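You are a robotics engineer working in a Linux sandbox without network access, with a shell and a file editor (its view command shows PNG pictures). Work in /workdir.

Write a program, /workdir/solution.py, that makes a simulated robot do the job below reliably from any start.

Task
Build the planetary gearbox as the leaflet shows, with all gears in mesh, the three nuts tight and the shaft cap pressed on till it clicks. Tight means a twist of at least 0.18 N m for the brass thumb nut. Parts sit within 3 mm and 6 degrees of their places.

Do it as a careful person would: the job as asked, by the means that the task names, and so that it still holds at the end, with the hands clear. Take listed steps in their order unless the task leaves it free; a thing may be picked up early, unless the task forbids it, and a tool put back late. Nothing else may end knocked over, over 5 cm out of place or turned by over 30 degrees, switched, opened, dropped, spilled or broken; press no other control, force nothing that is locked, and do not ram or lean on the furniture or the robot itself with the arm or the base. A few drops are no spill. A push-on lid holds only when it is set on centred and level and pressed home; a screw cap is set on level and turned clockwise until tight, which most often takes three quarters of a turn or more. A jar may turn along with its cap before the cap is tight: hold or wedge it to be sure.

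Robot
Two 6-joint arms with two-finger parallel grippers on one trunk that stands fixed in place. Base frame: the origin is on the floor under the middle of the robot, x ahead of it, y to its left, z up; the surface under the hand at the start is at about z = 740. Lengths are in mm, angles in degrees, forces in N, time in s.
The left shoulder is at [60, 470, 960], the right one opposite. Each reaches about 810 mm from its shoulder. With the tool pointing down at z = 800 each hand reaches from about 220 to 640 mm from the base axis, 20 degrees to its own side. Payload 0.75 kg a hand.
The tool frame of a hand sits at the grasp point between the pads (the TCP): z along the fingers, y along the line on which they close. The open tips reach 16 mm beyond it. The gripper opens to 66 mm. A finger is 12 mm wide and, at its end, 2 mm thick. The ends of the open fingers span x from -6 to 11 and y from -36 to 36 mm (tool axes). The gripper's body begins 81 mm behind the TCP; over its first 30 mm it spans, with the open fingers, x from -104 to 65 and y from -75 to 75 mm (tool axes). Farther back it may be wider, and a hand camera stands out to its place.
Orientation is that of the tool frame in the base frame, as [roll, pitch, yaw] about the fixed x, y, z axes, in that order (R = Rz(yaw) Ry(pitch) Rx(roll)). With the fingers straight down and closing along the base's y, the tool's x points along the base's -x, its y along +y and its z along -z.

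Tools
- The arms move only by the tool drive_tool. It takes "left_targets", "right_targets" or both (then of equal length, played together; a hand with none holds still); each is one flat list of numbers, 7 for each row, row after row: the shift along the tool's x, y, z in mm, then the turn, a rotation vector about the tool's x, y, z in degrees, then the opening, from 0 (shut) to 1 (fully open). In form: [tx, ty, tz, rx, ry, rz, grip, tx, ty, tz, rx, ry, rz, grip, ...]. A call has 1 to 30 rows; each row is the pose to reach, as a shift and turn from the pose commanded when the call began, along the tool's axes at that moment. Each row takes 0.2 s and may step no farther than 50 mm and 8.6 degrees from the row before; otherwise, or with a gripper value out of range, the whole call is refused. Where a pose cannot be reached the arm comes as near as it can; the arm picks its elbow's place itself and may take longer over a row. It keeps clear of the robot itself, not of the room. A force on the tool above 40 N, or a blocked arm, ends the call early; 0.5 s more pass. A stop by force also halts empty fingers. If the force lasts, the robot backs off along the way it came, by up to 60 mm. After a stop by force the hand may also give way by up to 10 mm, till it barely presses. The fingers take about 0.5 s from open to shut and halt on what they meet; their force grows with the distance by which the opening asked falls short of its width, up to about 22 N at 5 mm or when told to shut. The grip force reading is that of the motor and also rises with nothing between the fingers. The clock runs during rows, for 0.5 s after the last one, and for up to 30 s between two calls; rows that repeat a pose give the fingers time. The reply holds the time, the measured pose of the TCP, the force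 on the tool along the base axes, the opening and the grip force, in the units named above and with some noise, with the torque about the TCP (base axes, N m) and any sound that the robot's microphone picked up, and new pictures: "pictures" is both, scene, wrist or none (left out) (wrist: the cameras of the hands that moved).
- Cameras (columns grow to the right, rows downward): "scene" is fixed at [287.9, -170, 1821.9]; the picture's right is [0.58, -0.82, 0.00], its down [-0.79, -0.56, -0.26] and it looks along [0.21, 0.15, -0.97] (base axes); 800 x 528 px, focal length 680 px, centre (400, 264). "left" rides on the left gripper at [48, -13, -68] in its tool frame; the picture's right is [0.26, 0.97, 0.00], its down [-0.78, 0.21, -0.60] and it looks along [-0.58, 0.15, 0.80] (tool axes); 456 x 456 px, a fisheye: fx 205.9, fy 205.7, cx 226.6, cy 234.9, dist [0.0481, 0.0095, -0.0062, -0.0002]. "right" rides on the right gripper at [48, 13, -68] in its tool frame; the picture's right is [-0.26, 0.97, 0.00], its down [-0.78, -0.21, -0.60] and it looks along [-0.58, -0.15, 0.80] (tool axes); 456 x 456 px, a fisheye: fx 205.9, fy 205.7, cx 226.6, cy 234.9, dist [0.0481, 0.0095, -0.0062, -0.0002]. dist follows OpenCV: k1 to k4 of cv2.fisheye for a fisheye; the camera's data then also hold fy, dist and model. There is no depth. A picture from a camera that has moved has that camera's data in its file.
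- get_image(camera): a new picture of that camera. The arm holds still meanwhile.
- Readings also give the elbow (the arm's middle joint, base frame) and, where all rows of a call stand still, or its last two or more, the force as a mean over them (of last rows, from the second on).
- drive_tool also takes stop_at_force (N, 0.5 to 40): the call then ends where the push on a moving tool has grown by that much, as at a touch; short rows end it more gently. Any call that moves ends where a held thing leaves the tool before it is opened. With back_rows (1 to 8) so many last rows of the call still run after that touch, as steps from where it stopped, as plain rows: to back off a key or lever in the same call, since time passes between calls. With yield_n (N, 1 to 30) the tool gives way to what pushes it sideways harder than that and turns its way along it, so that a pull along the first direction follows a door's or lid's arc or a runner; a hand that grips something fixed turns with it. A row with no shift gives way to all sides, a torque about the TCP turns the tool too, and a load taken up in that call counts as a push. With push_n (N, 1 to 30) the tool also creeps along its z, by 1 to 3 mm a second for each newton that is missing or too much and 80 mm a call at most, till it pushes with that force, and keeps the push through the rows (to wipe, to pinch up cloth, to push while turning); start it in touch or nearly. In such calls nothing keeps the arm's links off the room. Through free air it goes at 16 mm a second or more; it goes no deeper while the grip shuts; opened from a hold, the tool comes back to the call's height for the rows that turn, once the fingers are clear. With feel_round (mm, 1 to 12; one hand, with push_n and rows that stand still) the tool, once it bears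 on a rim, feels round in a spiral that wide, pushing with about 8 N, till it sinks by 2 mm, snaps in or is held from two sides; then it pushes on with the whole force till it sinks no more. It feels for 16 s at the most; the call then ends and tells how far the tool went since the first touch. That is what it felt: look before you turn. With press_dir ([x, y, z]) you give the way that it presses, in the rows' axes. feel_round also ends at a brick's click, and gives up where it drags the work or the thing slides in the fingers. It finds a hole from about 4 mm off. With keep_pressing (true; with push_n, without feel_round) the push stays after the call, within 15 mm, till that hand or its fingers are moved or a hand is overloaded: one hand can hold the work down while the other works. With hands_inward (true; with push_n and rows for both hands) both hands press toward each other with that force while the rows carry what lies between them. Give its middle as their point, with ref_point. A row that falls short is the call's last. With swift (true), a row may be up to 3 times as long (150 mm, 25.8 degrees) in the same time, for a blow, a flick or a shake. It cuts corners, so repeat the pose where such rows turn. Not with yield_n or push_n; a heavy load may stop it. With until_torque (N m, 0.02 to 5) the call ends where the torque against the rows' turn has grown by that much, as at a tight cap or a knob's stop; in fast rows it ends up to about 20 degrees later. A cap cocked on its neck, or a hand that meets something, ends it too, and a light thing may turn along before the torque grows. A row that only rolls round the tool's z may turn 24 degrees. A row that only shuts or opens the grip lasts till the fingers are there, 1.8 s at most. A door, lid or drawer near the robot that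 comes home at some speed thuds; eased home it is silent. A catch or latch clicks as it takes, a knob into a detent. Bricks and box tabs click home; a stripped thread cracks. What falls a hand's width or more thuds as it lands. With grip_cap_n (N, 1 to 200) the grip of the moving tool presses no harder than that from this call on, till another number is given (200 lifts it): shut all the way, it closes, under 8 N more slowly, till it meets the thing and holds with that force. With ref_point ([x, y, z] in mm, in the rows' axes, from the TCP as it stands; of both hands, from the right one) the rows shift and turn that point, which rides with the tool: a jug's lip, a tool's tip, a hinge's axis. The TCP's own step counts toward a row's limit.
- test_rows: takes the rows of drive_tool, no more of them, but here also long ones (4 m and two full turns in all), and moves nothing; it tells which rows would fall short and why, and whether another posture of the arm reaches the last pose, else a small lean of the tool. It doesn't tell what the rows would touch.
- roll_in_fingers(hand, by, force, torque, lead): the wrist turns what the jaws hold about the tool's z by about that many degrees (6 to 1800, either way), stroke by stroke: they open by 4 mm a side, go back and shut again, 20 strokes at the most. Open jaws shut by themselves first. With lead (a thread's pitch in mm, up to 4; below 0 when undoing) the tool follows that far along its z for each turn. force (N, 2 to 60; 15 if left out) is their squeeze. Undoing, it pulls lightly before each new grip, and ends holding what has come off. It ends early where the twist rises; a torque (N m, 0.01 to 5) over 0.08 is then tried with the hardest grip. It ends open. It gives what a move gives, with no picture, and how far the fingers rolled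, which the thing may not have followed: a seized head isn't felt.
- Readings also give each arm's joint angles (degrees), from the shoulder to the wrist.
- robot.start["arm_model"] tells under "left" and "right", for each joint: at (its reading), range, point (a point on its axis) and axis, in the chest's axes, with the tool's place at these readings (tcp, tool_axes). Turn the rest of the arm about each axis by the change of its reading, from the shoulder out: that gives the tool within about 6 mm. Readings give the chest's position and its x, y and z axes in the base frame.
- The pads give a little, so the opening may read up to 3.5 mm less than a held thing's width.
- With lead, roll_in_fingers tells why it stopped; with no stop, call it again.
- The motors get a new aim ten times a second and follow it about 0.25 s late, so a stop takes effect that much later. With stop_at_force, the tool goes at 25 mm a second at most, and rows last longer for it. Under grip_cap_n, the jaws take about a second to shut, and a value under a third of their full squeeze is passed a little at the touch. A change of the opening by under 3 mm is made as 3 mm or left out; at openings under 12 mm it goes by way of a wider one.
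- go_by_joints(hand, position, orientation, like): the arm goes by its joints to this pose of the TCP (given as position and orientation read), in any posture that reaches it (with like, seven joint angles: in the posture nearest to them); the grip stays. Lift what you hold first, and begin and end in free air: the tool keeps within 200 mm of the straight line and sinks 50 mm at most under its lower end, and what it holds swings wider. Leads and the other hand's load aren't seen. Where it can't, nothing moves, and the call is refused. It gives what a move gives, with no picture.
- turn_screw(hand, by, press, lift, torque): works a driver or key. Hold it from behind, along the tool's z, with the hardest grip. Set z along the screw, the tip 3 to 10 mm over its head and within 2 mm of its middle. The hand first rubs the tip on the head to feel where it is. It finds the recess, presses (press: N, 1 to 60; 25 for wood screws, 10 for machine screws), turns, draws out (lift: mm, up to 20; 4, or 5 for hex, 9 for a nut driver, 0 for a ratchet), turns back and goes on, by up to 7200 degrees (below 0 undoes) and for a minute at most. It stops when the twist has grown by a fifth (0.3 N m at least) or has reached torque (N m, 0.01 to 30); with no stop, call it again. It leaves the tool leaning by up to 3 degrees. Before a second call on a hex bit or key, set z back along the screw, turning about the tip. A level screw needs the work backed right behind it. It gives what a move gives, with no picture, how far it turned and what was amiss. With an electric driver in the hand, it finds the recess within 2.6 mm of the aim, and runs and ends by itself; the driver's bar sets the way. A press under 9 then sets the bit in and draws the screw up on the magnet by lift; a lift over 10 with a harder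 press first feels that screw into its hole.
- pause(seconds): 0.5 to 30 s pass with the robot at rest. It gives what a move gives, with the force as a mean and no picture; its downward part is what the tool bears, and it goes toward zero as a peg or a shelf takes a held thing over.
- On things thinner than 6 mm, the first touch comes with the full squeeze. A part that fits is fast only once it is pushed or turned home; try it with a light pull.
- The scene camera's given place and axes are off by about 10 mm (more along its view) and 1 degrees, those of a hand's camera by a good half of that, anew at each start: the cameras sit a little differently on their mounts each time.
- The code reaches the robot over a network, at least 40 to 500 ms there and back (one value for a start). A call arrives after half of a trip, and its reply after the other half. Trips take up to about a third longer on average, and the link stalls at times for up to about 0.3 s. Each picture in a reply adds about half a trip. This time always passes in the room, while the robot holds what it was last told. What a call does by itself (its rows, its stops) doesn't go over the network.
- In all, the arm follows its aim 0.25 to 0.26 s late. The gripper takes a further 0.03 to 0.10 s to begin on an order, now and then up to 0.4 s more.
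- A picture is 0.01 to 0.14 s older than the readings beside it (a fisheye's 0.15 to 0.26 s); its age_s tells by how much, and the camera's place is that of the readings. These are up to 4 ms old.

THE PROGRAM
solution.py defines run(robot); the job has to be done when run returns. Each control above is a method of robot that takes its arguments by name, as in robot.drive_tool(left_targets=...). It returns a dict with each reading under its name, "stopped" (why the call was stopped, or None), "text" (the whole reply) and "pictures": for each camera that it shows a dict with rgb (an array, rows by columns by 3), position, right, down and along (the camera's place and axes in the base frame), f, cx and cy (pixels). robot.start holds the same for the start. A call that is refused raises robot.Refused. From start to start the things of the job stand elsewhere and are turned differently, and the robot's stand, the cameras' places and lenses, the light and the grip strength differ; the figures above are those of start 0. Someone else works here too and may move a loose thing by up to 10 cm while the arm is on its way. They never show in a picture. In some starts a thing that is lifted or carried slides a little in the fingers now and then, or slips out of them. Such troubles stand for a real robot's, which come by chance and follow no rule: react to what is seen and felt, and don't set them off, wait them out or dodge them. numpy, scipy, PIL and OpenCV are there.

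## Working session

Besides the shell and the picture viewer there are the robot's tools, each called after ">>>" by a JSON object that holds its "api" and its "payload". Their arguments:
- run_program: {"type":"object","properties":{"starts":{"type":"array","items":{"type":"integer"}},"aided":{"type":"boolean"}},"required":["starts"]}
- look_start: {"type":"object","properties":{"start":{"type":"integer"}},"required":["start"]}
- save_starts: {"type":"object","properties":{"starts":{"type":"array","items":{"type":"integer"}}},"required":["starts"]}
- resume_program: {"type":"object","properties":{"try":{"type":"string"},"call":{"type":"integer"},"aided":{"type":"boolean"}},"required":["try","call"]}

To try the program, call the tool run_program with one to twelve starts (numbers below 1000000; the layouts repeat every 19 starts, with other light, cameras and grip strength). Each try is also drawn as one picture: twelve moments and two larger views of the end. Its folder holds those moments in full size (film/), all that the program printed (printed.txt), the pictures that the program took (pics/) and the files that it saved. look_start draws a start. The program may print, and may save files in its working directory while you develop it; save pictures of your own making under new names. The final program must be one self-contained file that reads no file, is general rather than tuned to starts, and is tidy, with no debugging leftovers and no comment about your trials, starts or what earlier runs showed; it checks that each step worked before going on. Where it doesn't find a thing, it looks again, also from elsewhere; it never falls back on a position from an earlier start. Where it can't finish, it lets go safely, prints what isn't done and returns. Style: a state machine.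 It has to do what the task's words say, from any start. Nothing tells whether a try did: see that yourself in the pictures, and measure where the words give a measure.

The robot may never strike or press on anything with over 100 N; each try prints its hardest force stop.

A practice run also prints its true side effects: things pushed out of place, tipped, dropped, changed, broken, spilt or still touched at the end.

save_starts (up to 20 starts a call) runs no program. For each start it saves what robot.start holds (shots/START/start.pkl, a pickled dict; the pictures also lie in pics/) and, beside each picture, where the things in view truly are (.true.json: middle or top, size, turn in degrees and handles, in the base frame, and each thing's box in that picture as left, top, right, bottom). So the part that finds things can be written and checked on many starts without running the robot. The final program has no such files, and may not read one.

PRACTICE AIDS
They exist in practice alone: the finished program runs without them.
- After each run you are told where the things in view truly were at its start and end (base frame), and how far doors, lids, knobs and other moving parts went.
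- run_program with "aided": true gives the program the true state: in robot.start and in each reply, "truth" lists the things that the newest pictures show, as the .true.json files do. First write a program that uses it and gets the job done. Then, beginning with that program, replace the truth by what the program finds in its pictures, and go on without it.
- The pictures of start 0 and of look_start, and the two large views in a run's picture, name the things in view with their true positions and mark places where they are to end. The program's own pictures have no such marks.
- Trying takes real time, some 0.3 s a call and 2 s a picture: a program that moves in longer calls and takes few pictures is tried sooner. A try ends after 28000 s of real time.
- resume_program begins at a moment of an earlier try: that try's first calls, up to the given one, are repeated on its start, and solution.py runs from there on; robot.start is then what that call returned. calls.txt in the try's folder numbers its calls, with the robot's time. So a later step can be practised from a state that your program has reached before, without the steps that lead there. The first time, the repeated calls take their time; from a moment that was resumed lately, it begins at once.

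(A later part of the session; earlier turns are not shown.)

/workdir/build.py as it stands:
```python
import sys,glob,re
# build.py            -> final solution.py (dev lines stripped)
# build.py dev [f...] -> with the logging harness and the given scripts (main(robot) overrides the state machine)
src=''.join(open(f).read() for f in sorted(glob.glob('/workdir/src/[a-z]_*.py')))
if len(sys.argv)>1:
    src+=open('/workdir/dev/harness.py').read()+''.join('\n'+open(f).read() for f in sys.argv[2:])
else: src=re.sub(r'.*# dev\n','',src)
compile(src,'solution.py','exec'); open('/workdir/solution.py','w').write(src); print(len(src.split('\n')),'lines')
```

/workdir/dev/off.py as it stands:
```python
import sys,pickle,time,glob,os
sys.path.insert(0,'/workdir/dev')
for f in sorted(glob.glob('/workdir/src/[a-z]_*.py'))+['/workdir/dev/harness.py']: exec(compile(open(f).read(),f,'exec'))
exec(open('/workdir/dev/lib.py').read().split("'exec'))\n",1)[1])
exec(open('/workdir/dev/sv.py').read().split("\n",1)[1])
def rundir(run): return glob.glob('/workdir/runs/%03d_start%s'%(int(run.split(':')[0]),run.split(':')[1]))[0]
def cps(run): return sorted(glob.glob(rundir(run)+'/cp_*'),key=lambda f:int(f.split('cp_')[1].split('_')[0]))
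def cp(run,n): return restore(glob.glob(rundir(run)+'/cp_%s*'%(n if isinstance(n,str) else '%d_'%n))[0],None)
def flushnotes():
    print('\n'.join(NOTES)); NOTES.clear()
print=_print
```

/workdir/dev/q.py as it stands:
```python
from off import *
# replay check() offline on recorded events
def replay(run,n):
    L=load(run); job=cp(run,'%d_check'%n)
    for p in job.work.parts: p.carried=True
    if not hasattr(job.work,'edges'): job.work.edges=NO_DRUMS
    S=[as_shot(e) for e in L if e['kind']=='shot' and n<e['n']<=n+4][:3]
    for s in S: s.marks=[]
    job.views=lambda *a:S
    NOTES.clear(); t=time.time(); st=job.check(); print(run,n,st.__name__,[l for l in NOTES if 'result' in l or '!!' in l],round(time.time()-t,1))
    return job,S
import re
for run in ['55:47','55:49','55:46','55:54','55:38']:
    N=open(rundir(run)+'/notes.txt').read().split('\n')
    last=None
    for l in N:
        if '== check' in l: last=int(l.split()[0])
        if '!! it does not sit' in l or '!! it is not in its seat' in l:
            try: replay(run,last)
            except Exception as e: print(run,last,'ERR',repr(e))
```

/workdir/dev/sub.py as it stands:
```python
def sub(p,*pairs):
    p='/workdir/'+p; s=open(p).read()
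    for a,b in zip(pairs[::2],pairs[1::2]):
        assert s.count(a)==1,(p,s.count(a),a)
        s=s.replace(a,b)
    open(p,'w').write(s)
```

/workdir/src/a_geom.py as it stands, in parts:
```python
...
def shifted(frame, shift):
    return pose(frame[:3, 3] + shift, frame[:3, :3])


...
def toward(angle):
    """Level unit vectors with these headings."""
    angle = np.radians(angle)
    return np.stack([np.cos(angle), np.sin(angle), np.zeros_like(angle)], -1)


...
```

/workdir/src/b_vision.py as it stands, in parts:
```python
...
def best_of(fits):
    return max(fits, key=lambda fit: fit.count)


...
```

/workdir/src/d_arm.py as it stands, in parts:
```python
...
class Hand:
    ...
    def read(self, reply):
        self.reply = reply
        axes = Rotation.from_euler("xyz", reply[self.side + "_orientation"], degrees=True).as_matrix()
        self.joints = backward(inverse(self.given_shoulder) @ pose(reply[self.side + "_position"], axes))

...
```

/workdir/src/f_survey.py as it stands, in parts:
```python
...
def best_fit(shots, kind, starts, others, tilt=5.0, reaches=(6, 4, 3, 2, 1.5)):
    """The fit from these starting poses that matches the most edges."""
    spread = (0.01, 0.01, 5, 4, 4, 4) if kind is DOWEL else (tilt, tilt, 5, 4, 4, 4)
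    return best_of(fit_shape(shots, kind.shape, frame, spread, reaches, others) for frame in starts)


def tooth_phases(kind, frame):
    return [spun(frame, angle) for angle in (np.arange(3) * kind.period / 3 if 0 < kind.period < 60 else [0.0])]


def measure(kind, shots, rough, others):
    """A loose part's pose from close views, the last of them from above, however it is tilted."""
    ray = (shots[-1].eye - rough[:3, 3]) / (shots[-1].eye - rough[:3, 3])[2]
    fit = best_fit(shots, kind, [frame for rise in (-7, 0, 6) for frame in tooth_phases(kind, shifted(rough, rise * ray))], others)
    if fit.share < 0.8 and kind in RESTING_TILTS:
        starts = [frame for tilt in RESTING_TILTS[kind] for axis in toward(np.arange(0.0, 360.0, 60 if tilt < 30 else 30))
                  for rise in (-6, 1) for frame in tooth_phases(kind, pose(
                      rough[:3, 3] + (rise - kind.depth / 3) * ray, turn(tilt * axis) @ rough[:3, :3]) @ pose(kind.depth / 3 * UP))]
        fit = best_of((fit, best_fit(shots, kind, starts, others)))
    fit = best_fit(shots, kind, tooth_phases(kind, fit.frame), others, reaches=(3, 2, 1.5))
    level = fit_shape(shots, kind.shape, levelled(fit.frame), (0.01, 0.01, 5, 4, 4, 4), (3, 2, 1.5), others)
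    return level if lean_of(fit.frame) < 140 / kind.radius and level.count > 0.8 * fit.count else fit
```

View /workdir/v/a.png

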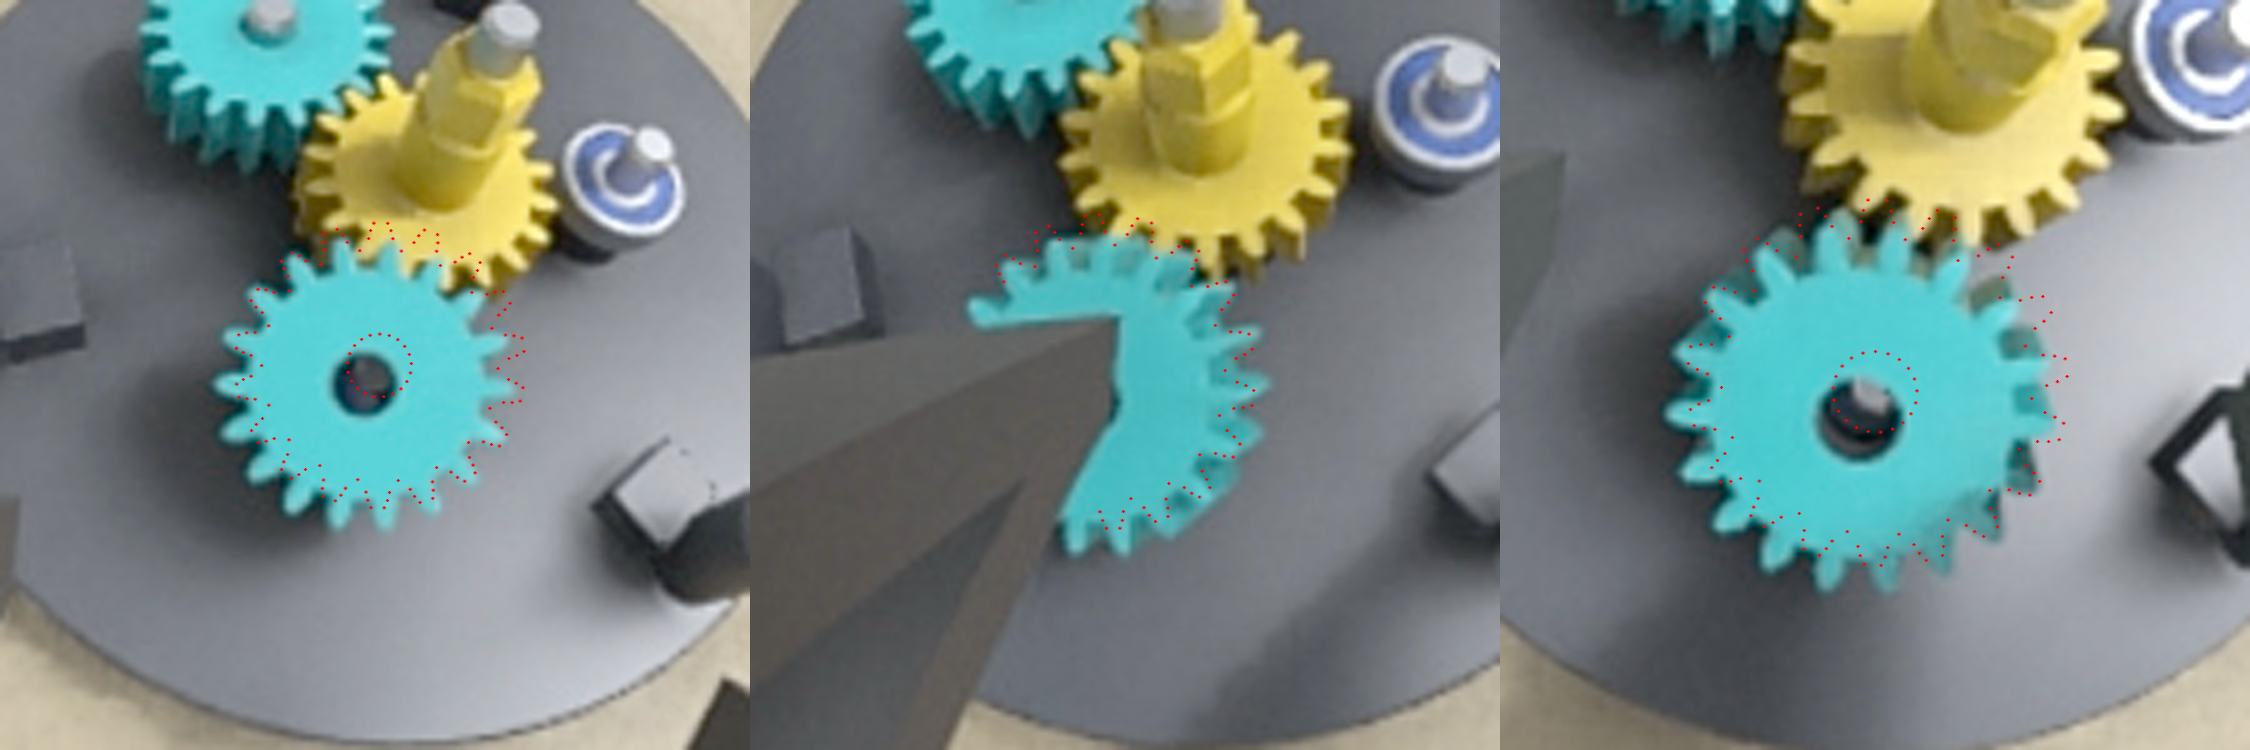

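```bash
cd /workdir && cat > /tmp/e3.py <<'E'
exec(open('dev/sub.py').read())
sub('src/f_survey.py', '''    fit = best_fit(shots, kind, tooth_phases(kind, fit.frame), others, reaches=(3, 2, 1.5))
''', '''    if fit.share < 0.65:
        starts = [frame for shift in 3 * toward(np.arange(0.0, 360.0, 45.0)) for frame in tooth_phases(kind, shifted(fit.frame, shift))]
        fit = best_of((fit, best_fit(shots, kind, starts, others)))
    fit = best_fit(shots, kind, tooth_phases(kind, fit.frame), others, reaches=(3, 2, 1.5))
''')
E
python3 /tmp/e3.py && cd dev && python3 q.py | grep '^55' | head -9; cd ..; cat > dev/x56.py <<'E'
MAX_SETBACKS = 6
E
python3 build.py dev dev/x56.py
```

```text
55:47 786 take [' 786   result [1.86 3.8  0.81] lean 22.46 yaw -2.23 0.97 183', ' 786 !! it does not sit right'] 0.7
55:47 797 search [' 797   result [-0.13  0.82 -9.14] lean 90.44 yaw 0.41 0.26 51', ' 797 !! it is not in its seat'] 1.3
55:47 804 search [' 804   result [ 3.81 -0.54  6.54] lean 90.41 yaw 1.09 0.24 52', ' 804 !! it is not in its seat'] 1.3
55:49 432 take [' 432   result [4.76 2.76 8.05] lean 21.17 yaw 25.66 0.9 336', ' 432 !! it does not sit right'] 3.0
55:49 438 take [' 438   result [4.71 2.81 8.11] lean 22.13 yaw 25.9 0.94 350', ' 438 !! it does not sit right'] 3.0
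55:46 393 take [' 393   result [-3.17 -1.14  8.05] lean 15.36 yaw -13.01 0.96 393', ' 393 !! it does not sit right'] 1.0
55:46 697 search [' 697   result [ -0.82   3.59 -11.81] lean 43.08 yaw 9.28 0.35 94', ' 697 !! it is not in its seat'] 1.5
55:46 740 search [' 740   result [ -1.01   3.94 -12.7 ] lean 41.29 yaw -49.89 0.35 93', ' 740 !! it is not in its seat'] 1.5
55:54 429 take [' 429   result [2.31 1.3  7.37] lean 5.24 yaw 6.62 0.81 311', ' 429 !! it does not sit right'] 1.2
2450 lines
```

>>> {"api": "run_program", "payload": {"starts": [44,56,57,58,60,62,64,67,68,71,73,74], "aided": true}}

```text
start 44: the program ran to its end; ended at 1060 s after 558 calls; force stops 4, the hardest at 43 N; side effects: none; picture: runs/057_start44/film.png
truly, at the start (base frame, mm): steel dowel middle [480.0, 100.0, 763.0], turned -90.0 degrees; planet gear middle [436.0, 60.0, 755.0], turned -7.0 degrees; steel dowel middle [538.0, 100.0, 763.0], turned -90.0 degrees; planet gear middle [490.0, 270.0, 759.0], turned -90.0 degrees; steel dowel middle [596.0, 100.0, 763.0], turned -90.0 degrees; planet gear middle [425.0, 136.0, 752.0], turned -165.0 degrees; blue bearing middle [560.0, 350.0, 757.0], turned -90.0 degrees; blue bearing middle [560.0, 290.0, 757.0], turned -90.0 degrees; blue bearing middle [560.0, 230.0, 757.0], turned -90.0 degrees; blue bearing middle [560.0, 170.0, 757.0], turned -90.0 degrees; sun gear middle [690.0, 160.0, 780.0], turned -90.0 degrees; ring gear middle [756.0, 325.0, 755.0], turned -177.0 degrees; three-armed cover middle [651.0, -370.0, 761.0], turned -90.0 degrees; hand crank middle [685.0, -209.0, 765.0], turned -90.0 degrees; brass thumb nut middle [485.0, -190.0, 758.0], turned -90.0 degrees; brass thumb nut middle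 [485.0, -255.0, 758.0], turned -90.0 degrees
truly, at the end (base frame, mm): steel dowel middle [607.0, -43.0, 775.0], turned -154.0 degrees; planet gear middle [607.0, -43.0, 778.0], turned -25.0 degrees; steel dowel middle [553.0, -73.0, 775.0], turned 135.0 degrees; planet gear middle [552.0, -73.0, 778.0], turned -165.0 degrees; steel dowel middle [554.0, -11.0, 775.0], turned -115.0 degrees; planet gear middle [554.0, -11.0, 778.0], turned -83.0 degrees; sun gear middle [571.0, -42.0, 792.0], turned -108.0 degrees; ring gear middle [756.0, 325.0, 755.0], turned -178.0 degrees; three-armed cover middle [651.0, -370.0, 761.0], turned -90.0 degrees; hand crank middle [685.0, -209.0, 765.0], turned -90.0 degrees; brass thumb nut middle [485.0, -190.0, 758.0], turned -90.0 degrees; brass thumb nut middle [485.0, -255.0, 758.0], turned -90.0 degrees; brass thumb nut middle [439.0, -344.0, 755.0], turned 29.0 degrees; shaft cap middle [487.0, -473.0, 755.0], turned -96.0 degrees
[' 557 == recover 11 left t 1060.4'] 11 setbacks calls 557 real 943 cpu 53

start 56: the program ran to its end; ended at 2837 s after 1210 calls; force stops 0; side effects: gearbox nut2 is still touched; picture: runs/057_start56/film.png
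truly, at the start (base frame, mm): steel dowel middle [430.0, 150.0, 763.0], turned -90.0 degrees; planet gear middle [336.0, 163.0, 747.0], turned 88.0 degrees; steel dowel middle [488.0, 150.0, 763.0], turned -90.0 degrees; planet gear middle [440.0, 320.0, 759.0], turned -90.0 degrees; steel dowel middle [546.0, 150.0, 763.0], turned -90.0 degrees; planet gear middle [440.0, 245.0, 759.0], turned -90.0 degrees; blue bearing middle [510.0, 400.0, 757.0], turned -90.0 degrees; blue bearing middle [510.0, 340.0, 757.0], turned -90.0 degrees; blue bearing middle [510.0, 280.0, 757.0], turned -90.0 degrees; blue bearing middle [510.0, 220.0, 757.0], turned -90.0 degrees; sun gear middle [640.0, 210.0, 780.0], turned -90.0 degrees; ring gear middle [701.0, 361.0, 756.0], turned -8.0 degrees; three-armed cover middle [601.0, -320.0, 761.0], turned -90.0 degrees; hand crank middle [701.0, -109.0, 765.0], turned -92.0 degrees; brass thumb nut middle [435.0, -140.0, 758.0], turned -90.0 degrees; brass thumb nut middle [435.0, -205.0, 758.0], turned -90.0 degrees
truly, at the end (base frame, mm): steel dowel middle [496.0, -21.0, 775.0], turned -107.0 degrees; planet gear middle [504.0, 41.0, 778.0], turned 103.0 degrees; steel dowel middle [504.0, 41.0, 775.0], turned -119.0 degrees; planet gear middle [495.0, -20.0, 778.0], turned -39.0 degrees; steel dowel middle [553.0, 2.0, 775.0], turned 114.0 degrees; planet gear middle [553.0, 3.0, 778.0], turned -134.0 degrees; sun gear middle [517.0, 7.0, 792.0], turned -110.0 degrees; ring gear middle [516.0, 9.0, 778.0], turned -54.0 degrees; three-armed cover middle [498.0, 10.0, 797.0], turned -98.0 degrees; hand crank middle [700.0, -112.0, 765.0], turned -92.0 degrees; brass thumb nut middle [564.0, 67.0, 809.0], turned -163.0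 degrees; brass thumb nut middle [444.0, 18.0, 809.0], turned -106.0 degrees; brass thumb nut middle [373.0, -282.0, 749.0], turned 61.0 degrees; shaft cap middle [268.0, -340.0, 747.0], turned -129.0 degrees; gearbox base middle [518.0, 8.0, 779.0], turned -98.0 degrees; gearbox kit board middle [543.0, 8.0, 752.0], turned -90.0 degrees
['1210 == recover 14 left t 2837.2'] 8 setbacks calls 1210 real 6738 cpu 96

start 57: the program ran to its end; ended at 2737 s after 1287 calls; force stops 0; side effects: none; picture: runs/057_start57/film.png
truly, at the start (base frame, mm): steel dowel middle [430.0, 150.0, 763.0], turned -90.0 degrees; planet gear middle [440.0, 395.0, 759.0], turned -90.0 degrees; steel dowel middle [488.0, 150.0, 763.0], turned -90.0 degrees; planet gear middle [445.0, 207.0, 755.0], turned -16.0 degrees; steel dowel middle [546.0, 150.0, 763.0], turned -90.0 degrees; planet gear middle [376.0, 145.0, 753.0], turned 53.0 degrees; blue bearing middle [510.0, 400.0, 757.0], turned -90.0 degrees; blue bearing middle [510.0, 340.0, 757.0], turned -90.0 degrees; blue bearing middle [510.0, 280.0, 757.0], turned -90.0 degrees; blue bearing middle [510.0, 220.0, 757.0], turned -90.0 degrees; sun gear middle [640.0, 210.0, 780.0], turned -90.0 degrees; ring gear middle [645.0, 360.0, 760.0], turned 148.0 degrees; three-armed cover middle [601.0, -320.0, 761.0], turned -90.0 degrees; hand crank middle [686.0, -87.0, 765.0], turned 92.0 degrees; brass thumb nut middle [435.0, -140.0, 758.0], turned -90.0 degrees; brass thumb nut middle [435.0, -205.0, 758.0], turned -90.0 degrees
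truly, at the end (base frame, mm): steel dowel middle [490.0, -27.0, 775.0], turned -119.0 degrees; planet gear middle [490.0, -27.0, 778.0], turned -66.0 degrees; steel dowel middle [505.0, 33.0, 775.0], turned -175.0 degrees; planet gear middle [549.0, -10.0, 778.0], turned -103.0 degrees; steel dowel middle [549.0, -10.0, 775.0], turned -173.0 degrees; planet gear middle [505.0, 33.0, 778.0], turned 112.0 degrees; sun gear middle [515.0, -2.0, 792.0], turned -112.0 degrees; ring gear middle [515.0, 0.0, 778.0], turned 93.0 degrees; three-armed cover middle [495.0, 3.0, 797.0], turned -104.0 degrees; hand crank middle [685.0, -87.0, 765.0], turned 92.0 degrees; brass thumb nut middle [567.0, 52.0, 809.0], turned -130.0 degrees; brass thumb nut middle [442.0, 17.0, 809.0], turned -123.0 degrees; brass thumb nut middle [535.0, -74.0, 809.0], turned 54.0 degrees; shaft cap middle [440.0, -441.0, 747.0], turned 45.0 degrees; gearbox base middle [515.0, -2.0, 779.0], turned -104.0 degrees; gearbox kit board middle [544.0, 9.0, 752.0], turned -90.0 degrees
['1287 == recover 15 right t 2736.5'] 7 setbacks calls 1287 real 6025 cpu 112

start 58: the program ran to its end; ended at 3905 s after 1692 calls; force stops 0; side effects: none; picture: runs/057_start58/film.png
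truly, at the start (base frame, mm): steel dowel middle [480.0, 150.0, 763.0], turned -90.0 degrees; planet gear middle [490.0, 395.0, 759.0], turned -90.0 degrees; steel dowel middle [538.0, 150.0, 763.0], turned -90.0 degrees; planet gear middle [490.0, 320.0, 759.0], turned -90.0 degrees; steel dowel middle [596.0, 150.0, 763.0], turned -90.0 degrees; planet gear middle [416.0, 164.0, 751.0], turned -126.0 degrees; blue bearing middle [560.0, 400.0, 757.0], turned -90.0 degrees; blue bearing middle [560.0, 340.0, 757.0], turned -90.0 degrees; blue bearing middle [560.0, 280.0, 757.0], turned -90.0 degrees; blue bearing middle [560.0, 220.0, 757.0], turned -90.0 degrees; sun gear middle [690.0, 210.0, 780.0], turned -90.0 degrees; ring gear middle [753.0, 345.0, 757.0], turned -35.0 degrees; three-armed cover middle [651.0, -320.0, 761.0], turned -90.0 degrees; hand crank middle [685.0, -159.0, 765.0], turned -90.0 degrees; brass thumb nut middle [485.0, -140.0, 758.0], turned -90.0 degrees; brass thumb nut middle [485.0, -205.0, 758.0], turned -90.0 degrees
truly, at the end (base frame, mm): steel dowel middle [541.0, -10.0, 775.0], turned 166.0 degrees; planet gear middle [540.0, -10.0, 778.0], turned -163.0 degrees; steel dowel middle [544.0, 52.0, 775.0], turned -108.0 degrees; planet gear middle [544.0, 52.0, 778.0], turned -85.0 degrees; steel dowel middle [596.0, 18.0, 775.0], turned -129.0 degrees; planet gear middle [596.0, 18.0, 778.0], turned 33.0 degrees; sun gear middle [560.0, 20.0, 792.0], turned -114.0 degrees; ring gear middle [560.0, 19.0, 778.0], turned -81.0 degrees; three-armed cover middle [541.0, 21.0, 797.0], turned -93.0 degrees; hand crank middle [571.0, 6.0, 820.0], turned -52.0 degrees; brass thumb nut middle [601.0, 83.0, 809.0], turned -115.0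 degrees; brass thumb nut middle [485.0, 24.0, 809.0], turned -74.0 degrees; brass thumb nut middle [594.0, -46.0, 809.0], turned -45.0 degrees; shaft cap middle [560.0, 20.0, 822.0], turned 128.0 degrees
['1692 == report 18 right t 3904.6'] 2 setbacks calls 1692 real 9414 cpu 148

start 60: the program ran to its end; ended at 3181 s after 1483 calls; force stops 0; side effects: none; picture: runs/057_start60/film.png
truly, at the start (base frame, mm): steel dowel middle [430.0, 150.0, 763.0], turned -90.0 degrees; planet gear middle [440.0, 395.0, 759.0], turned -90.0 degrees; steel dowel middle [488.0, 150.0, 763.0], turned -90.0 degrees; planet gear middle [335.0, 147.0, 747.0], turned -75.0 degrees; steel dowel middle [546.0, 150.0, 763.0], turned -90.0 degrees; planet gear middle [456.0, 281.0, 755.0], turned -14.0 degrees; blue bearing middle [510.0, 400.0, 757.0], turned -90.0 degrees; blue bearing middle [510.0, 340.0, 757.0], turned -90.0 degrees; blue bearing middle [510.0, 280.0, 757.0], turned -90.0 degrees; blue bearing middle [510.0, 220.0, 757.0], turned -90.0 degrees; sun gear middle [640.0, 210.0, 780.0], turned -90.0 degrees; ring gear middle [657.0, 432.0, 755.0], turned 92.0 degrees; three-armed cover middle [601.0, -320.0, 761.0], turned -90.0 degrees; hand crank middle [635.0, -159.0, 765.0], turned -90.0 degrees; brass thumb nut middle [435.0, -140.0, 758.0], turned -90.0 degrees; brass thumb nut middle [435.0, -205.0, 758.0], turned -90.0 degrees
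truly, at the end (base frame, mm): steel dowel middle [485.0, -22.0, 775.0], turned 177.0 degrees; planet gear middle [485.0, -22.0, 778.0], turned -35.0 degrees; steel dowel middle [494.0, 40.0, 775.0], turned -96.0 degrees; planet gear middle [494.0, 41.0, 778.0], turned -37.0 degrees; steel dowel middle [543.0, 2.0, 775.0], turned -76.0 degrees; planet gear middle [543.0, 1.0, 778.0], turned -95.0 degrees; sun gear middle [508.0, 7.0, 792.0], turned -113.0 degrees; ring gear middle [508.0, 7.0, 778.0], turned 12.0 degrees; three-armed cover middle [489.0, 9.0, 797.0], turned -98.0 degrees; hand crank middle [489.0, 3.0, 820.0], turned -171.0 degrees; brass thumb nut middle [553.0, 66.0, 809.0], turned -114.0 degrees; brass thumb nut middle [433.0, 18.0, 809.0], turned -102.0 degrees; brass thumb nut middle [535.0, -63.0, 809.0], turned 85.0 degrees; shaft cap middle [508.0, 7.0, 824.0], turned 102.0 degrees
['1483 == report 18 right t 3180.5'] 8 setbacks calls 1483 real 5712 cpu 131

start 62: the program ran to its end; ended at 3263 s after 1643 calls; force stops 0; side effects: none; picture: runs/057_start62/film.png
truly, at the start (base frame, mm): steel dowel middle [430.0, 250.0, 763.0], turned -90.0 degrees; planet gear middle [440.0, 495.0, 759.0], turned -90.0 degrees; steel dowel middle [488.0, 250.0, 763.0], turned -90.0 degrees; planet gear middle [348.0, 281.0, 747.0], turned 170.0 degrees; steel dowel middle [546.0, 250.0, 763.0], turned -90.0 degrees; planet gear middle [435.0, 302.0, 755.0], turned 7.0 degrees; blue bearing middle [510.0, 500.0, 757.0], turned -90.0 degrees; blue bearing middle [510.0, 440.0, 757.0], turned -90.0 degrees; blue bearing middle [510.0, 380.0, 757.0], turned -90.0 degrees; blue bearing middle [510.0, 320.0, 757.0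], turned -90.0 degrees; sun gear middle [640.0, 310.0, 780.0], turned -90.0 degrees; ring gear middle [707.0, 452.0, 756.0], turned -176.0 degrees; three-armed cover middle [601.0, -220.0, 761.0], turned -90.0 degrees; hand crank middle [635.0, -59.0, 765.0], turned -90.0 degrees; brass thumb nut middle [359.0, -144.0, 747.0], turned -61.0 degrees; brass thumb nut middle [435.0, -105.0, 758.0], turned -90.0 degrees
truly, at the end (base frame, mm): steel dowel middle [492.0, 91.0, 775.0], turned -176.0 degrees; planet gear middle [491.0, 92.0, 778.0], turned -158.0 degrees; steel dowel middle [498.0, 153.0, 775.0], turned -127.0 degrees; planet gear middle [497.0, 154.0, 778.0], turned -135.0 degrees; steel dowel middle [549.0, 117.0, 775.0], turned -129.0 degrees; planet gear middle [548.0, 117.0, 778.0], turned -20.0 degrees; sun gear middle [513.0, 121.0, 792.0], turned -124.0 degrees; ring gear middle [512.0, 120.0, 778.0], turned 133.0 degrees; three-armed cover middle [522.0, 104.0, 797.0], turned 25.0 degrees; hand crank middle [522.0, 104.0, 820.0], turned -64.0 degrees; brass thumb nut middle [438.0, 128.0, 809.0], turned -25.0 degrees; brass thumb nut middle [556.0, 182.0, 809.0], turned -110.0 degrees; brass thumb nut middle [544.0, 53.0, 809.0], turned -72.0 degrees; shaft cap middle [513.0, 121.0, 822.0], turned 124.0 degrees; gearbox base middle [513.0, 121.0, 779.0], turned -95.0 degrees
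['1643 == report 18 left t 3262.7'] 3 setbacks calls 1643 real 6700 cpu 125

start 64: the program ran to its end; ended at 2993 s after 1535 calls; force stops 0; side effects: none; picture: runs/057_start64/film.png
truly, at the start (base frame, mm): steel dowel middle [430.0, 250.0, 763.0], turned -90.0 degrees; planet gear middle [440.0, 495.0, 759.0], turned -90.0 degrees; steel dowel middle [488.0, 250.0, 763.0], turned -90.0 degrees; planet gear middle [440.0, 420.0, 759.0], turned -90.0 degrees; steel dowel middle [546.0, 250.0, 763.0], turned -90.0 degrees; planet gear middle [372.0, 253.0, 752.0], turned 145.0 degrees; blue bearing middle [510.0, 500.0, 757.0], turned -90.0 degrees; blue bearing middle [510.0, 440.0, 757.0], turned -90.0 degrees; blue bearing middle [510.0, 380.0, 757.0], turned -90.0 degrees; blue bearing middle [510.0, 320.0, 757.0], turned -90.0 degrees; sun gear middle [640.0, 310.0, 780.0], turned -90.0 degrees; ring gear middle [692.0, 479.0, 755.0], turned 114.0 degrees; three-armed cover middle [601.0, -220.0, 761.0], turned -90.0 degrees; hand crank middle [676.0, 91.0, 765.0], turned 95.0 degrees; brass thumb nut middle [386.0, -148.0, 755.0], turned -113.0 degrees; brass thumb nut middle [435.0, -105.0, 758.0], turned -90.0 degrees
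truly, at the end (base frame, mm): steel dowel middle [493.0, 84.0, 775.0], turned -98.0 degrees; planet gear middle [493.0, 85.0, 778.0], turned -174.0 degrees; steel dowel middle [503.0, 146.0, 775.0], turned -135.0 degrees; planet gear middle [504.0, 146.0, 778.0], turned -110.0 degrees; steel dowel middle [551.0, 106.0, 775.0], turned -159.0 degrees; planet gear middle [552.0, 106.0, 778.0], turned 71.0 degrees; sun gear middle [517.0, 112.0, 792.0], turned -120.0 degrees; ring gear middle [516.0, 113.0, 778.0], turned 53.0 degrees; three-armed cover middle [524.0, 94.0, 797.0], turned 21.0 degrees; hand crank middle [526.0, 128.0, 820.0], turned 61.0 degrees; brass thumb nut middle [442.0, 124.0, 809.0], turned -165.0 degrees; brass thumb nut middle [564.0, 170.0, 809.0], turned -114.0 degrees; brass thumb nut middle [543.0, 42.0, 809.0], turned -72.0 degrees; shaft cap middle [517.0, 112.0, 822.0], turned 148.0 degrees; gearbox base middle [516.0, 112.0, 779.0], turned -99.0 degrees
['1535 == report 18 left t 2993.3'] 1 setbacks calls 1535 real 6444 cpu 113

start 67: the program ran to its end; ended at 4340 s after 1735 calls; force stops 0; side effects: none; picture: runs/057_start67/film.png
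truly, at the start (base frame, mm): steel dowel middle [430.0, 150.0, 763.0], turned -90.0 degrees; planet gear middle [449.0, 360.0, 755.0], turned -165.0 degrees; steel dowel middle [488.0, 150.0, 763.0], turned -90.0 degrees; planet gear middle [461.0, 292.0, 755.0], turned -21.0 degrees; steel dowel middle [546.0, 150.0, 763.0], turned -90.0 degrees; planet gear middle [346.0, 174.0, 747.0], turned -55.0 degrees; blue bearing middle [510.0, 400.0, 757.0], turned -90.0 degrees; blue bearing middle [510.0, 340.0, 757.0], turned -90.0 degrees; blue bearing middle [510.0, 280.0, 757.0], turned -90.0 degrees; blue bearing middle [510.0, 220.0, 757.0], turned -90.0 degrees; sun gear middle [640.0, 210.0, 780.0], turned -90.0 degrees; ring gear middle [686.0, 402.0, 755.0], turned -163.0 degrees; three-armed cover middle [601.0, -320.0, 761.0], turned -90.0 degrees; hand crank middle [635.0, -159.0, 765.0], turned -90.0 degrees; brass thumb nut middle [435.0, -140.0, 758.0], turned -90.0 degrees; brass thumb nut middle [435.0, -205.0, 758.0], turned -90.0 degrees
truly, at the end (base frame, mm): steel dowel middle [492.0, -23.0, 775.0], turned -161.0 degrees; planet gear middle [491.0, -23.0, 778.0], turned -166.0 degrees; steel dowel middle [497.0, 39.0, 775.0], turned 141.0 degrees; planet gear middle [497.0, 39.0, 778.0], turned -43.0 degrees; steel dowel middle [548.0, 4.0, 775.0], turned -93.0 degrees; planet gear middle [548.0, 3.0, 778.0], turned -148.0 degrees; sun gear middle [513.0, 7.0, 792.0], turned -114.0 degrees; ring gear middle [511.0, 5.0, 778.0], turned 152.0 degrees; three-armed cover middle [494.0, 8.0, 797.0], turned -94.0 degrees; hand crank middle [520.0, 24.0, 820.0], turned 66.0 degrees; brass thumb nut middle [555.0, 68.0, 809.0], turned -82.0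 degrees; brass thumb nut middle [437.0, 13.0, 809.0], turned -91.0 degrees; brass thumb nut middle [544.0, -61.0, 809.0], turned -20.0 degrees; shaft cap middle [513.0, 7.0, 822.0], turned 131.0 degrees
['1735 == report 18 right t 4340.3'] 0 setbacks calls 1735 real 8580 cpu 142

start 68: the program ran to its end; ended at 4882 s after 2015 calls; force stops 0; side effects: none; picture: runs/057_start68/film.png
truly, at the start (base frame, mm): steel dowel middle [430.0, 250.0, 763.0], turned -90.0 degrees; planet gear middle [440.0, 495.0, 759.0], turned -90.0 degrees; steel dowel middle [488.0, 250.0, 763.0], turned -90.0 degrees; planet gear middle [440.0, 420.0, 759.0], turned -90.0 degrees; steel dowel middle [670.0, 164.0, 763.0], turned -108.0 degrees; planet gear middle [351.0, 251.0, 747.0], turned 58.0 degrees; blue bearing middle [510.0, 500.0, 757.0], turned -90.0 degrees; blue bearing middle [510.0, 440.0, 757.0], turned -90.0 degrees; blue bearing middle [510.0, 380.0, 757.0], turned -90.0 degrees; blue bearing middle [510.0, 320.0, 757.0], turned -90.0 degrees; sun gear middle [640.0, 310.0, 780.0], turned -90.0 degrees; ring gear middle [695.0, 462.0, 757.0], turned -59.0 degrees; three-armed cover middle [601.0, -220.0, 761.0], turned -90.0 degrees; hand crank middle [635.0, -59.0, 765.0], turned -90.0 degrees; brass thumb nut middle [435.0, -149.0, 755.0], turned -2.0 degrees; brass thumb nut middle [435.0, -105.0, 758.0], turned -90.0 degrees
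truly, at the end (base frame, mm): steel dowel middle [496.0, 94.0, 775.0], turned -152.0 degrees; planet gear middle [496.0, 94.0, 778.0], turned -153.0 degrees; steel dowel middle [503.0, 156.0, 775.0], turned -143.0 degrees; planet gear middle [554.0, 118.0, 778.0], turned -135.0 degrees; steel dowel middle [554.0, 119.0, 775.0], turned -148.0 degrees; planet gear middle [503.0, 156.0, 778.0], turned -173.0 degrees; sun gear middle [517.0, 123.0, 792.0], turned -131.0 degrees; ring gear middle [517.0, 122.0, 778.0], turned -133.0 degrees; three-armed cover middle [525.0, 105.0, 797.0], turned 24.0 degrees; hand crank middle [523.0, 105.0, 820.0], turned -71.0 degrees; brass thumb nut middle [443.0, 131.0, 809.0], turned -80.0 degrees; brass thumb nut middle [562.0, 183.0, 809.0], turned -126.0 degrees; brass thumb nut middle [548.0, 54.0, 809.0], turned 123.0 degrees; shaft cap middle [517.0, 123.0, 822.0], turned -56.0 degrees; gearbox base middle [518.0, 123.0, 779.0], turned -96.0 degrees
['2015 == report 18 left t 4882.0'] 4 setbacks calls 2015 real 11215 cpu 166

start 71: the program ran to its end; ended at 3404 s after 1523 calls; force stops 0; side effects: none; picture: runs/057_start71/film.png
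truly, at the start (base frame, mm): steel dowel middle [430.0, 250.0, 763.0], turned -90.0 degrees; planet gear middle [440.0, 495.0, 759.0], turned -90.0 degrees; steel dowel middle [488.0, 250.0, 763.0], turned -90.0 degrees; planet gear middle [377.0, 209.0, 753.0], turned 177.0 degrees; steel dowel middle [682.0, 151.0, 763.0], turned 29.0 degrees; planet gear middle [379.0, 290.0, 753.0], turned 138.0 degrees; blue bearing middle [510.0, 500.0, 757.0], turned -90.0 degrees; blue bearing middle [510.0, 440.0, 757.0], turned -90.0 degrees; blue bearing middle [510.0, 380.0, 757.0], turned -90.0 degrees; blue bearing middle [510.0, 320.0, 757.0], turned -90.0 degrees; sun gear middle [640.0, 310.0, 780.0], turned -90.0 degrees; ring gear middle [697.0, 431.0, 757.0], turned -23.0 degrees; three-armed cover middle [601.0, -220.0, 761.0], turned -90.0 degrees; hand crank middle [635.0, -58.0, 765.0], turned -90.0 degrees; brass thumb nut middle [367.0, -144.0, 747.0], turned 171.0 degrees; brass thumb nut middle [432.0, -145.0, 755.0], turned 80.0 degrees
truly, at the end (base frame, mm): steel dowel middle [489.0, 82.0, 775.0], turned -79.0 degrees; planet gear middle [489.0, 82.0, 778.0], turned 166.0 degrees; steel dowel middle [548.0, 103.0, 775.0], turned -102.0 degrees; planet gear middle [500.0, 144.0, 778.0], turned -31.0 degrees; steel dowel middle [501.0, 143.0, 775.0], turned -22.0 degrees; planet gear middle [548.0, 104.0, 778.0], turned 67.0 degrees; sun gear middle [513.0, 110.0, 792.0], turned -118.0 degrees; ring gear middle [512.0, 110.0, 778.0], turned -101.0 degrees; three-armed cover middle [520.0, 92.0, 797.0], turned 19.0 degrees; hand crank middle [524.0, 94.0, 820.0], turned -57.0 degrees; brass thumb nut middle [562.0, 166.0, 809.0], turned -173.0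 degrees; brass thumb nut middle [439.0, 123.0, 809.0], turned 6.0 degrees; brass thumb nut middle [538.0, 39.0, 809.0], turned 107.0 degrees; shaft cap middle [513.0, 110.0, 822.0], turned 127.0 degrees
['1523 == report 18 left t 3404.1'] 0 setbacks calls 1523 real 7664 cpu 146

start 73: the program ran to its end; ended at 4093 s after 1710 calls; force stops 0; side effects: none; picture: runs/057_start73/film.png
truly, at the start (base frame, mm): steel dowel middle [430.0, 250.0, 763.0], turned -90.0 degrees; planet gear middle [440.0, 495.0, 759.0], turned -90.0 degrees; steel dowel middle [488.0, 250.0, 763.0], turned -90.0 degrees; planet gear middle [440.0, 420.0, 759.0], turned -90.0 degrees; steel dowel middle [668.0, 149.0, 763.0], turned -88.0 degrees; planet gear middle [362.0, 239.0, 747.0], turned -6.0 degrees; blue bearing middle [510.0, 500.0, 757.0], turned -90.0 degrees; blue bearing middle [510.0, 440.0, 757.0], turned -90.0 degrees; blue bearing middle [510.0, 380.0, 757.0], turned -90.0 degrees; blue bearing middle [510.0, 320.0, 757.0], turned -90.0 degrees; sun gear middle [640.0, 310.0, 780.0], turned -90.0 degrees; ring gear middle [646.0, 430.0, 760.0], turned 25.0 degrees; three-armed cover middle [601.0, -220.0, 761.0], turned -90.0 degrees; hand crank middle [635.0, -59.0, 765.0], turned -90.0 degrees; brass thumb nut middle [435.0, -40.0, 758.0], turned -90.0 degrees; brass thumb nut middle [435.0, -105.0, 758.0], turned -90.0 degrees
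truly, at the end (base frame, mm): steel dowel middle [498.0, 86.0, 775.0], turned -127.0 degrees; planet gear middle [498.0, 86.0, 778.0], turned -157.0 degrees; steel dowel middle [505.0, 148.0, 775.0], turned 158.0 degrees; planet gear middle [506.0, 149.0, 778.0], turned -114.0 degrees; steel dowel middle [555.0, 111.0, 775.0], turned -158.0 degrees; planet gear middle [556.0, 110.0, 778.0], turned -75.0 degrees; sun gear middle [520.0, 115.0, 792.0], turned -130.0 degrees; ring gear middle [519.0, 115.0, 778.0], turned -34.0 degrees; three-armed cover middle [528.0, 98.0, 797.0], turned 23.0 degrees; hand crank middle [526.0, 97.0, 820.0], turned -70.0 degrees; brass thumb nut middle [565.0, 175.0, 809.0], turned -93.0 degrees; brass thumb nut middle [445.0, 124.0, 809.0], turned -71.0 degrees; brass thumb nut middle [549.0, 46.0, 809.0], turned 105.0 degrees; shaft cap middle [520.0, 115.0, 822.0], turned -162.0 degrees; gearbox base middle [520.0, 115.0, 779.0], turned -97.0 degrees
['1710 == report 18 left t 4092.5'] 7 setbacks calls 1710 real 8431 cpu 157

start 74: the program ran to its end; ended at 713 s after 461 calls; force stops 0; side effects: none; picture: runs/057_start74/film.png
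truly, at the start (base frame, mm): steel dowel middle [430.0, 150.0, 763.0], turned -90.0 degrees; planet gear middle [339.0, 178.0, 747.0], turned 131.0 degrees; steel dowel middle [488.0, 150.0, 763.0], turned -90.0 degrees; planet gear middle [440.0, 320.0, 759.0], turned -90.0 degrees; steel dowel middle [546.0, 150.0, 763.0], turned -90.0 degrees; planet gear middle [436.0, 194.0, 755.0], turned -38.0 degrees; blue bearing middle [510.0, 340.0, 757.0], turned -90.0 degrees; blue bearing middle [510.0, 280.0, 757.0], turned -90.0 degrees; blue bearing middle [510.0, 220.0, 757.0], turned -90.0 degrees; sun gear middle [640.0, 210.0, 780.0], turned -90.0 degrees; ring gear middle [698.0, 342.0, 757.0], turned -170.0 degrees; three-armed cover middle [601.0, -320.0, 761.0], turned -90.0 degrees; hand crank middle [683.0, -89.0, 765.0], turned -92.0 degrees; brass thumb nut middle [377.0, -249.0, 751.0], turned 26.0 degrees; brass thumb nut middle [435.0, -205.0, 758.0], turned -90.0 degrees; brass thumb nut middle [434.0, -375.0, 755.0], turned -135.0 degrees
truly, at the end (base frame, mm): steel dowel middle [507.0, -21.0, 775.0], turned -75.0 degrees; planet gear middle [339.0, 178.0, 747.0], turned 131.0 degrees; steel dowel middle [506.0, 42.0, 775.0], turned -86.0 degrees; planet gear middle [440.0, 320.0, 759.0], turned -90.0 degrees; steel dowel middle [560.0, 10.0, 775.0], turned 168.0 degrees; planet gear middle [436.0, 194.0, 755.0], turned -38.0 degrees; blue bearing middle [510.0, 400.0, 757.0], turned -90.0 degrees; blue bearing middle [561.0, 10.0, 775.0], turned -130.0 degrees; blue bearing middle [525.0, 10.0, 767.0], turned -82.0 degrees; sun gear middle [640.0, 210.0, 780.0], turned -90.0 degrees; ring gear middle [698.0, 342.0, 757.0], turned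 -170.0 degrees; three-armed cover middle [601.0, -320.0, 761.0], turned -90.0 degrees; hand crank middle [683.0, -90.0, 765.0], turned -92.0 degrees; brass thumb nut middle [376.0, -249.0, 750.0], turned 25.0 degrees; brass thumb nut middle [435.0, -205.0, 758.0], turned -90.0 degrees; brass thumb nut middle [434.0, -375.0, 755.0], turned -135.0 degrees
[' 461 == take 4 left t 712.9'] 9 setbacks calls 461 real 713 cpu 35
```

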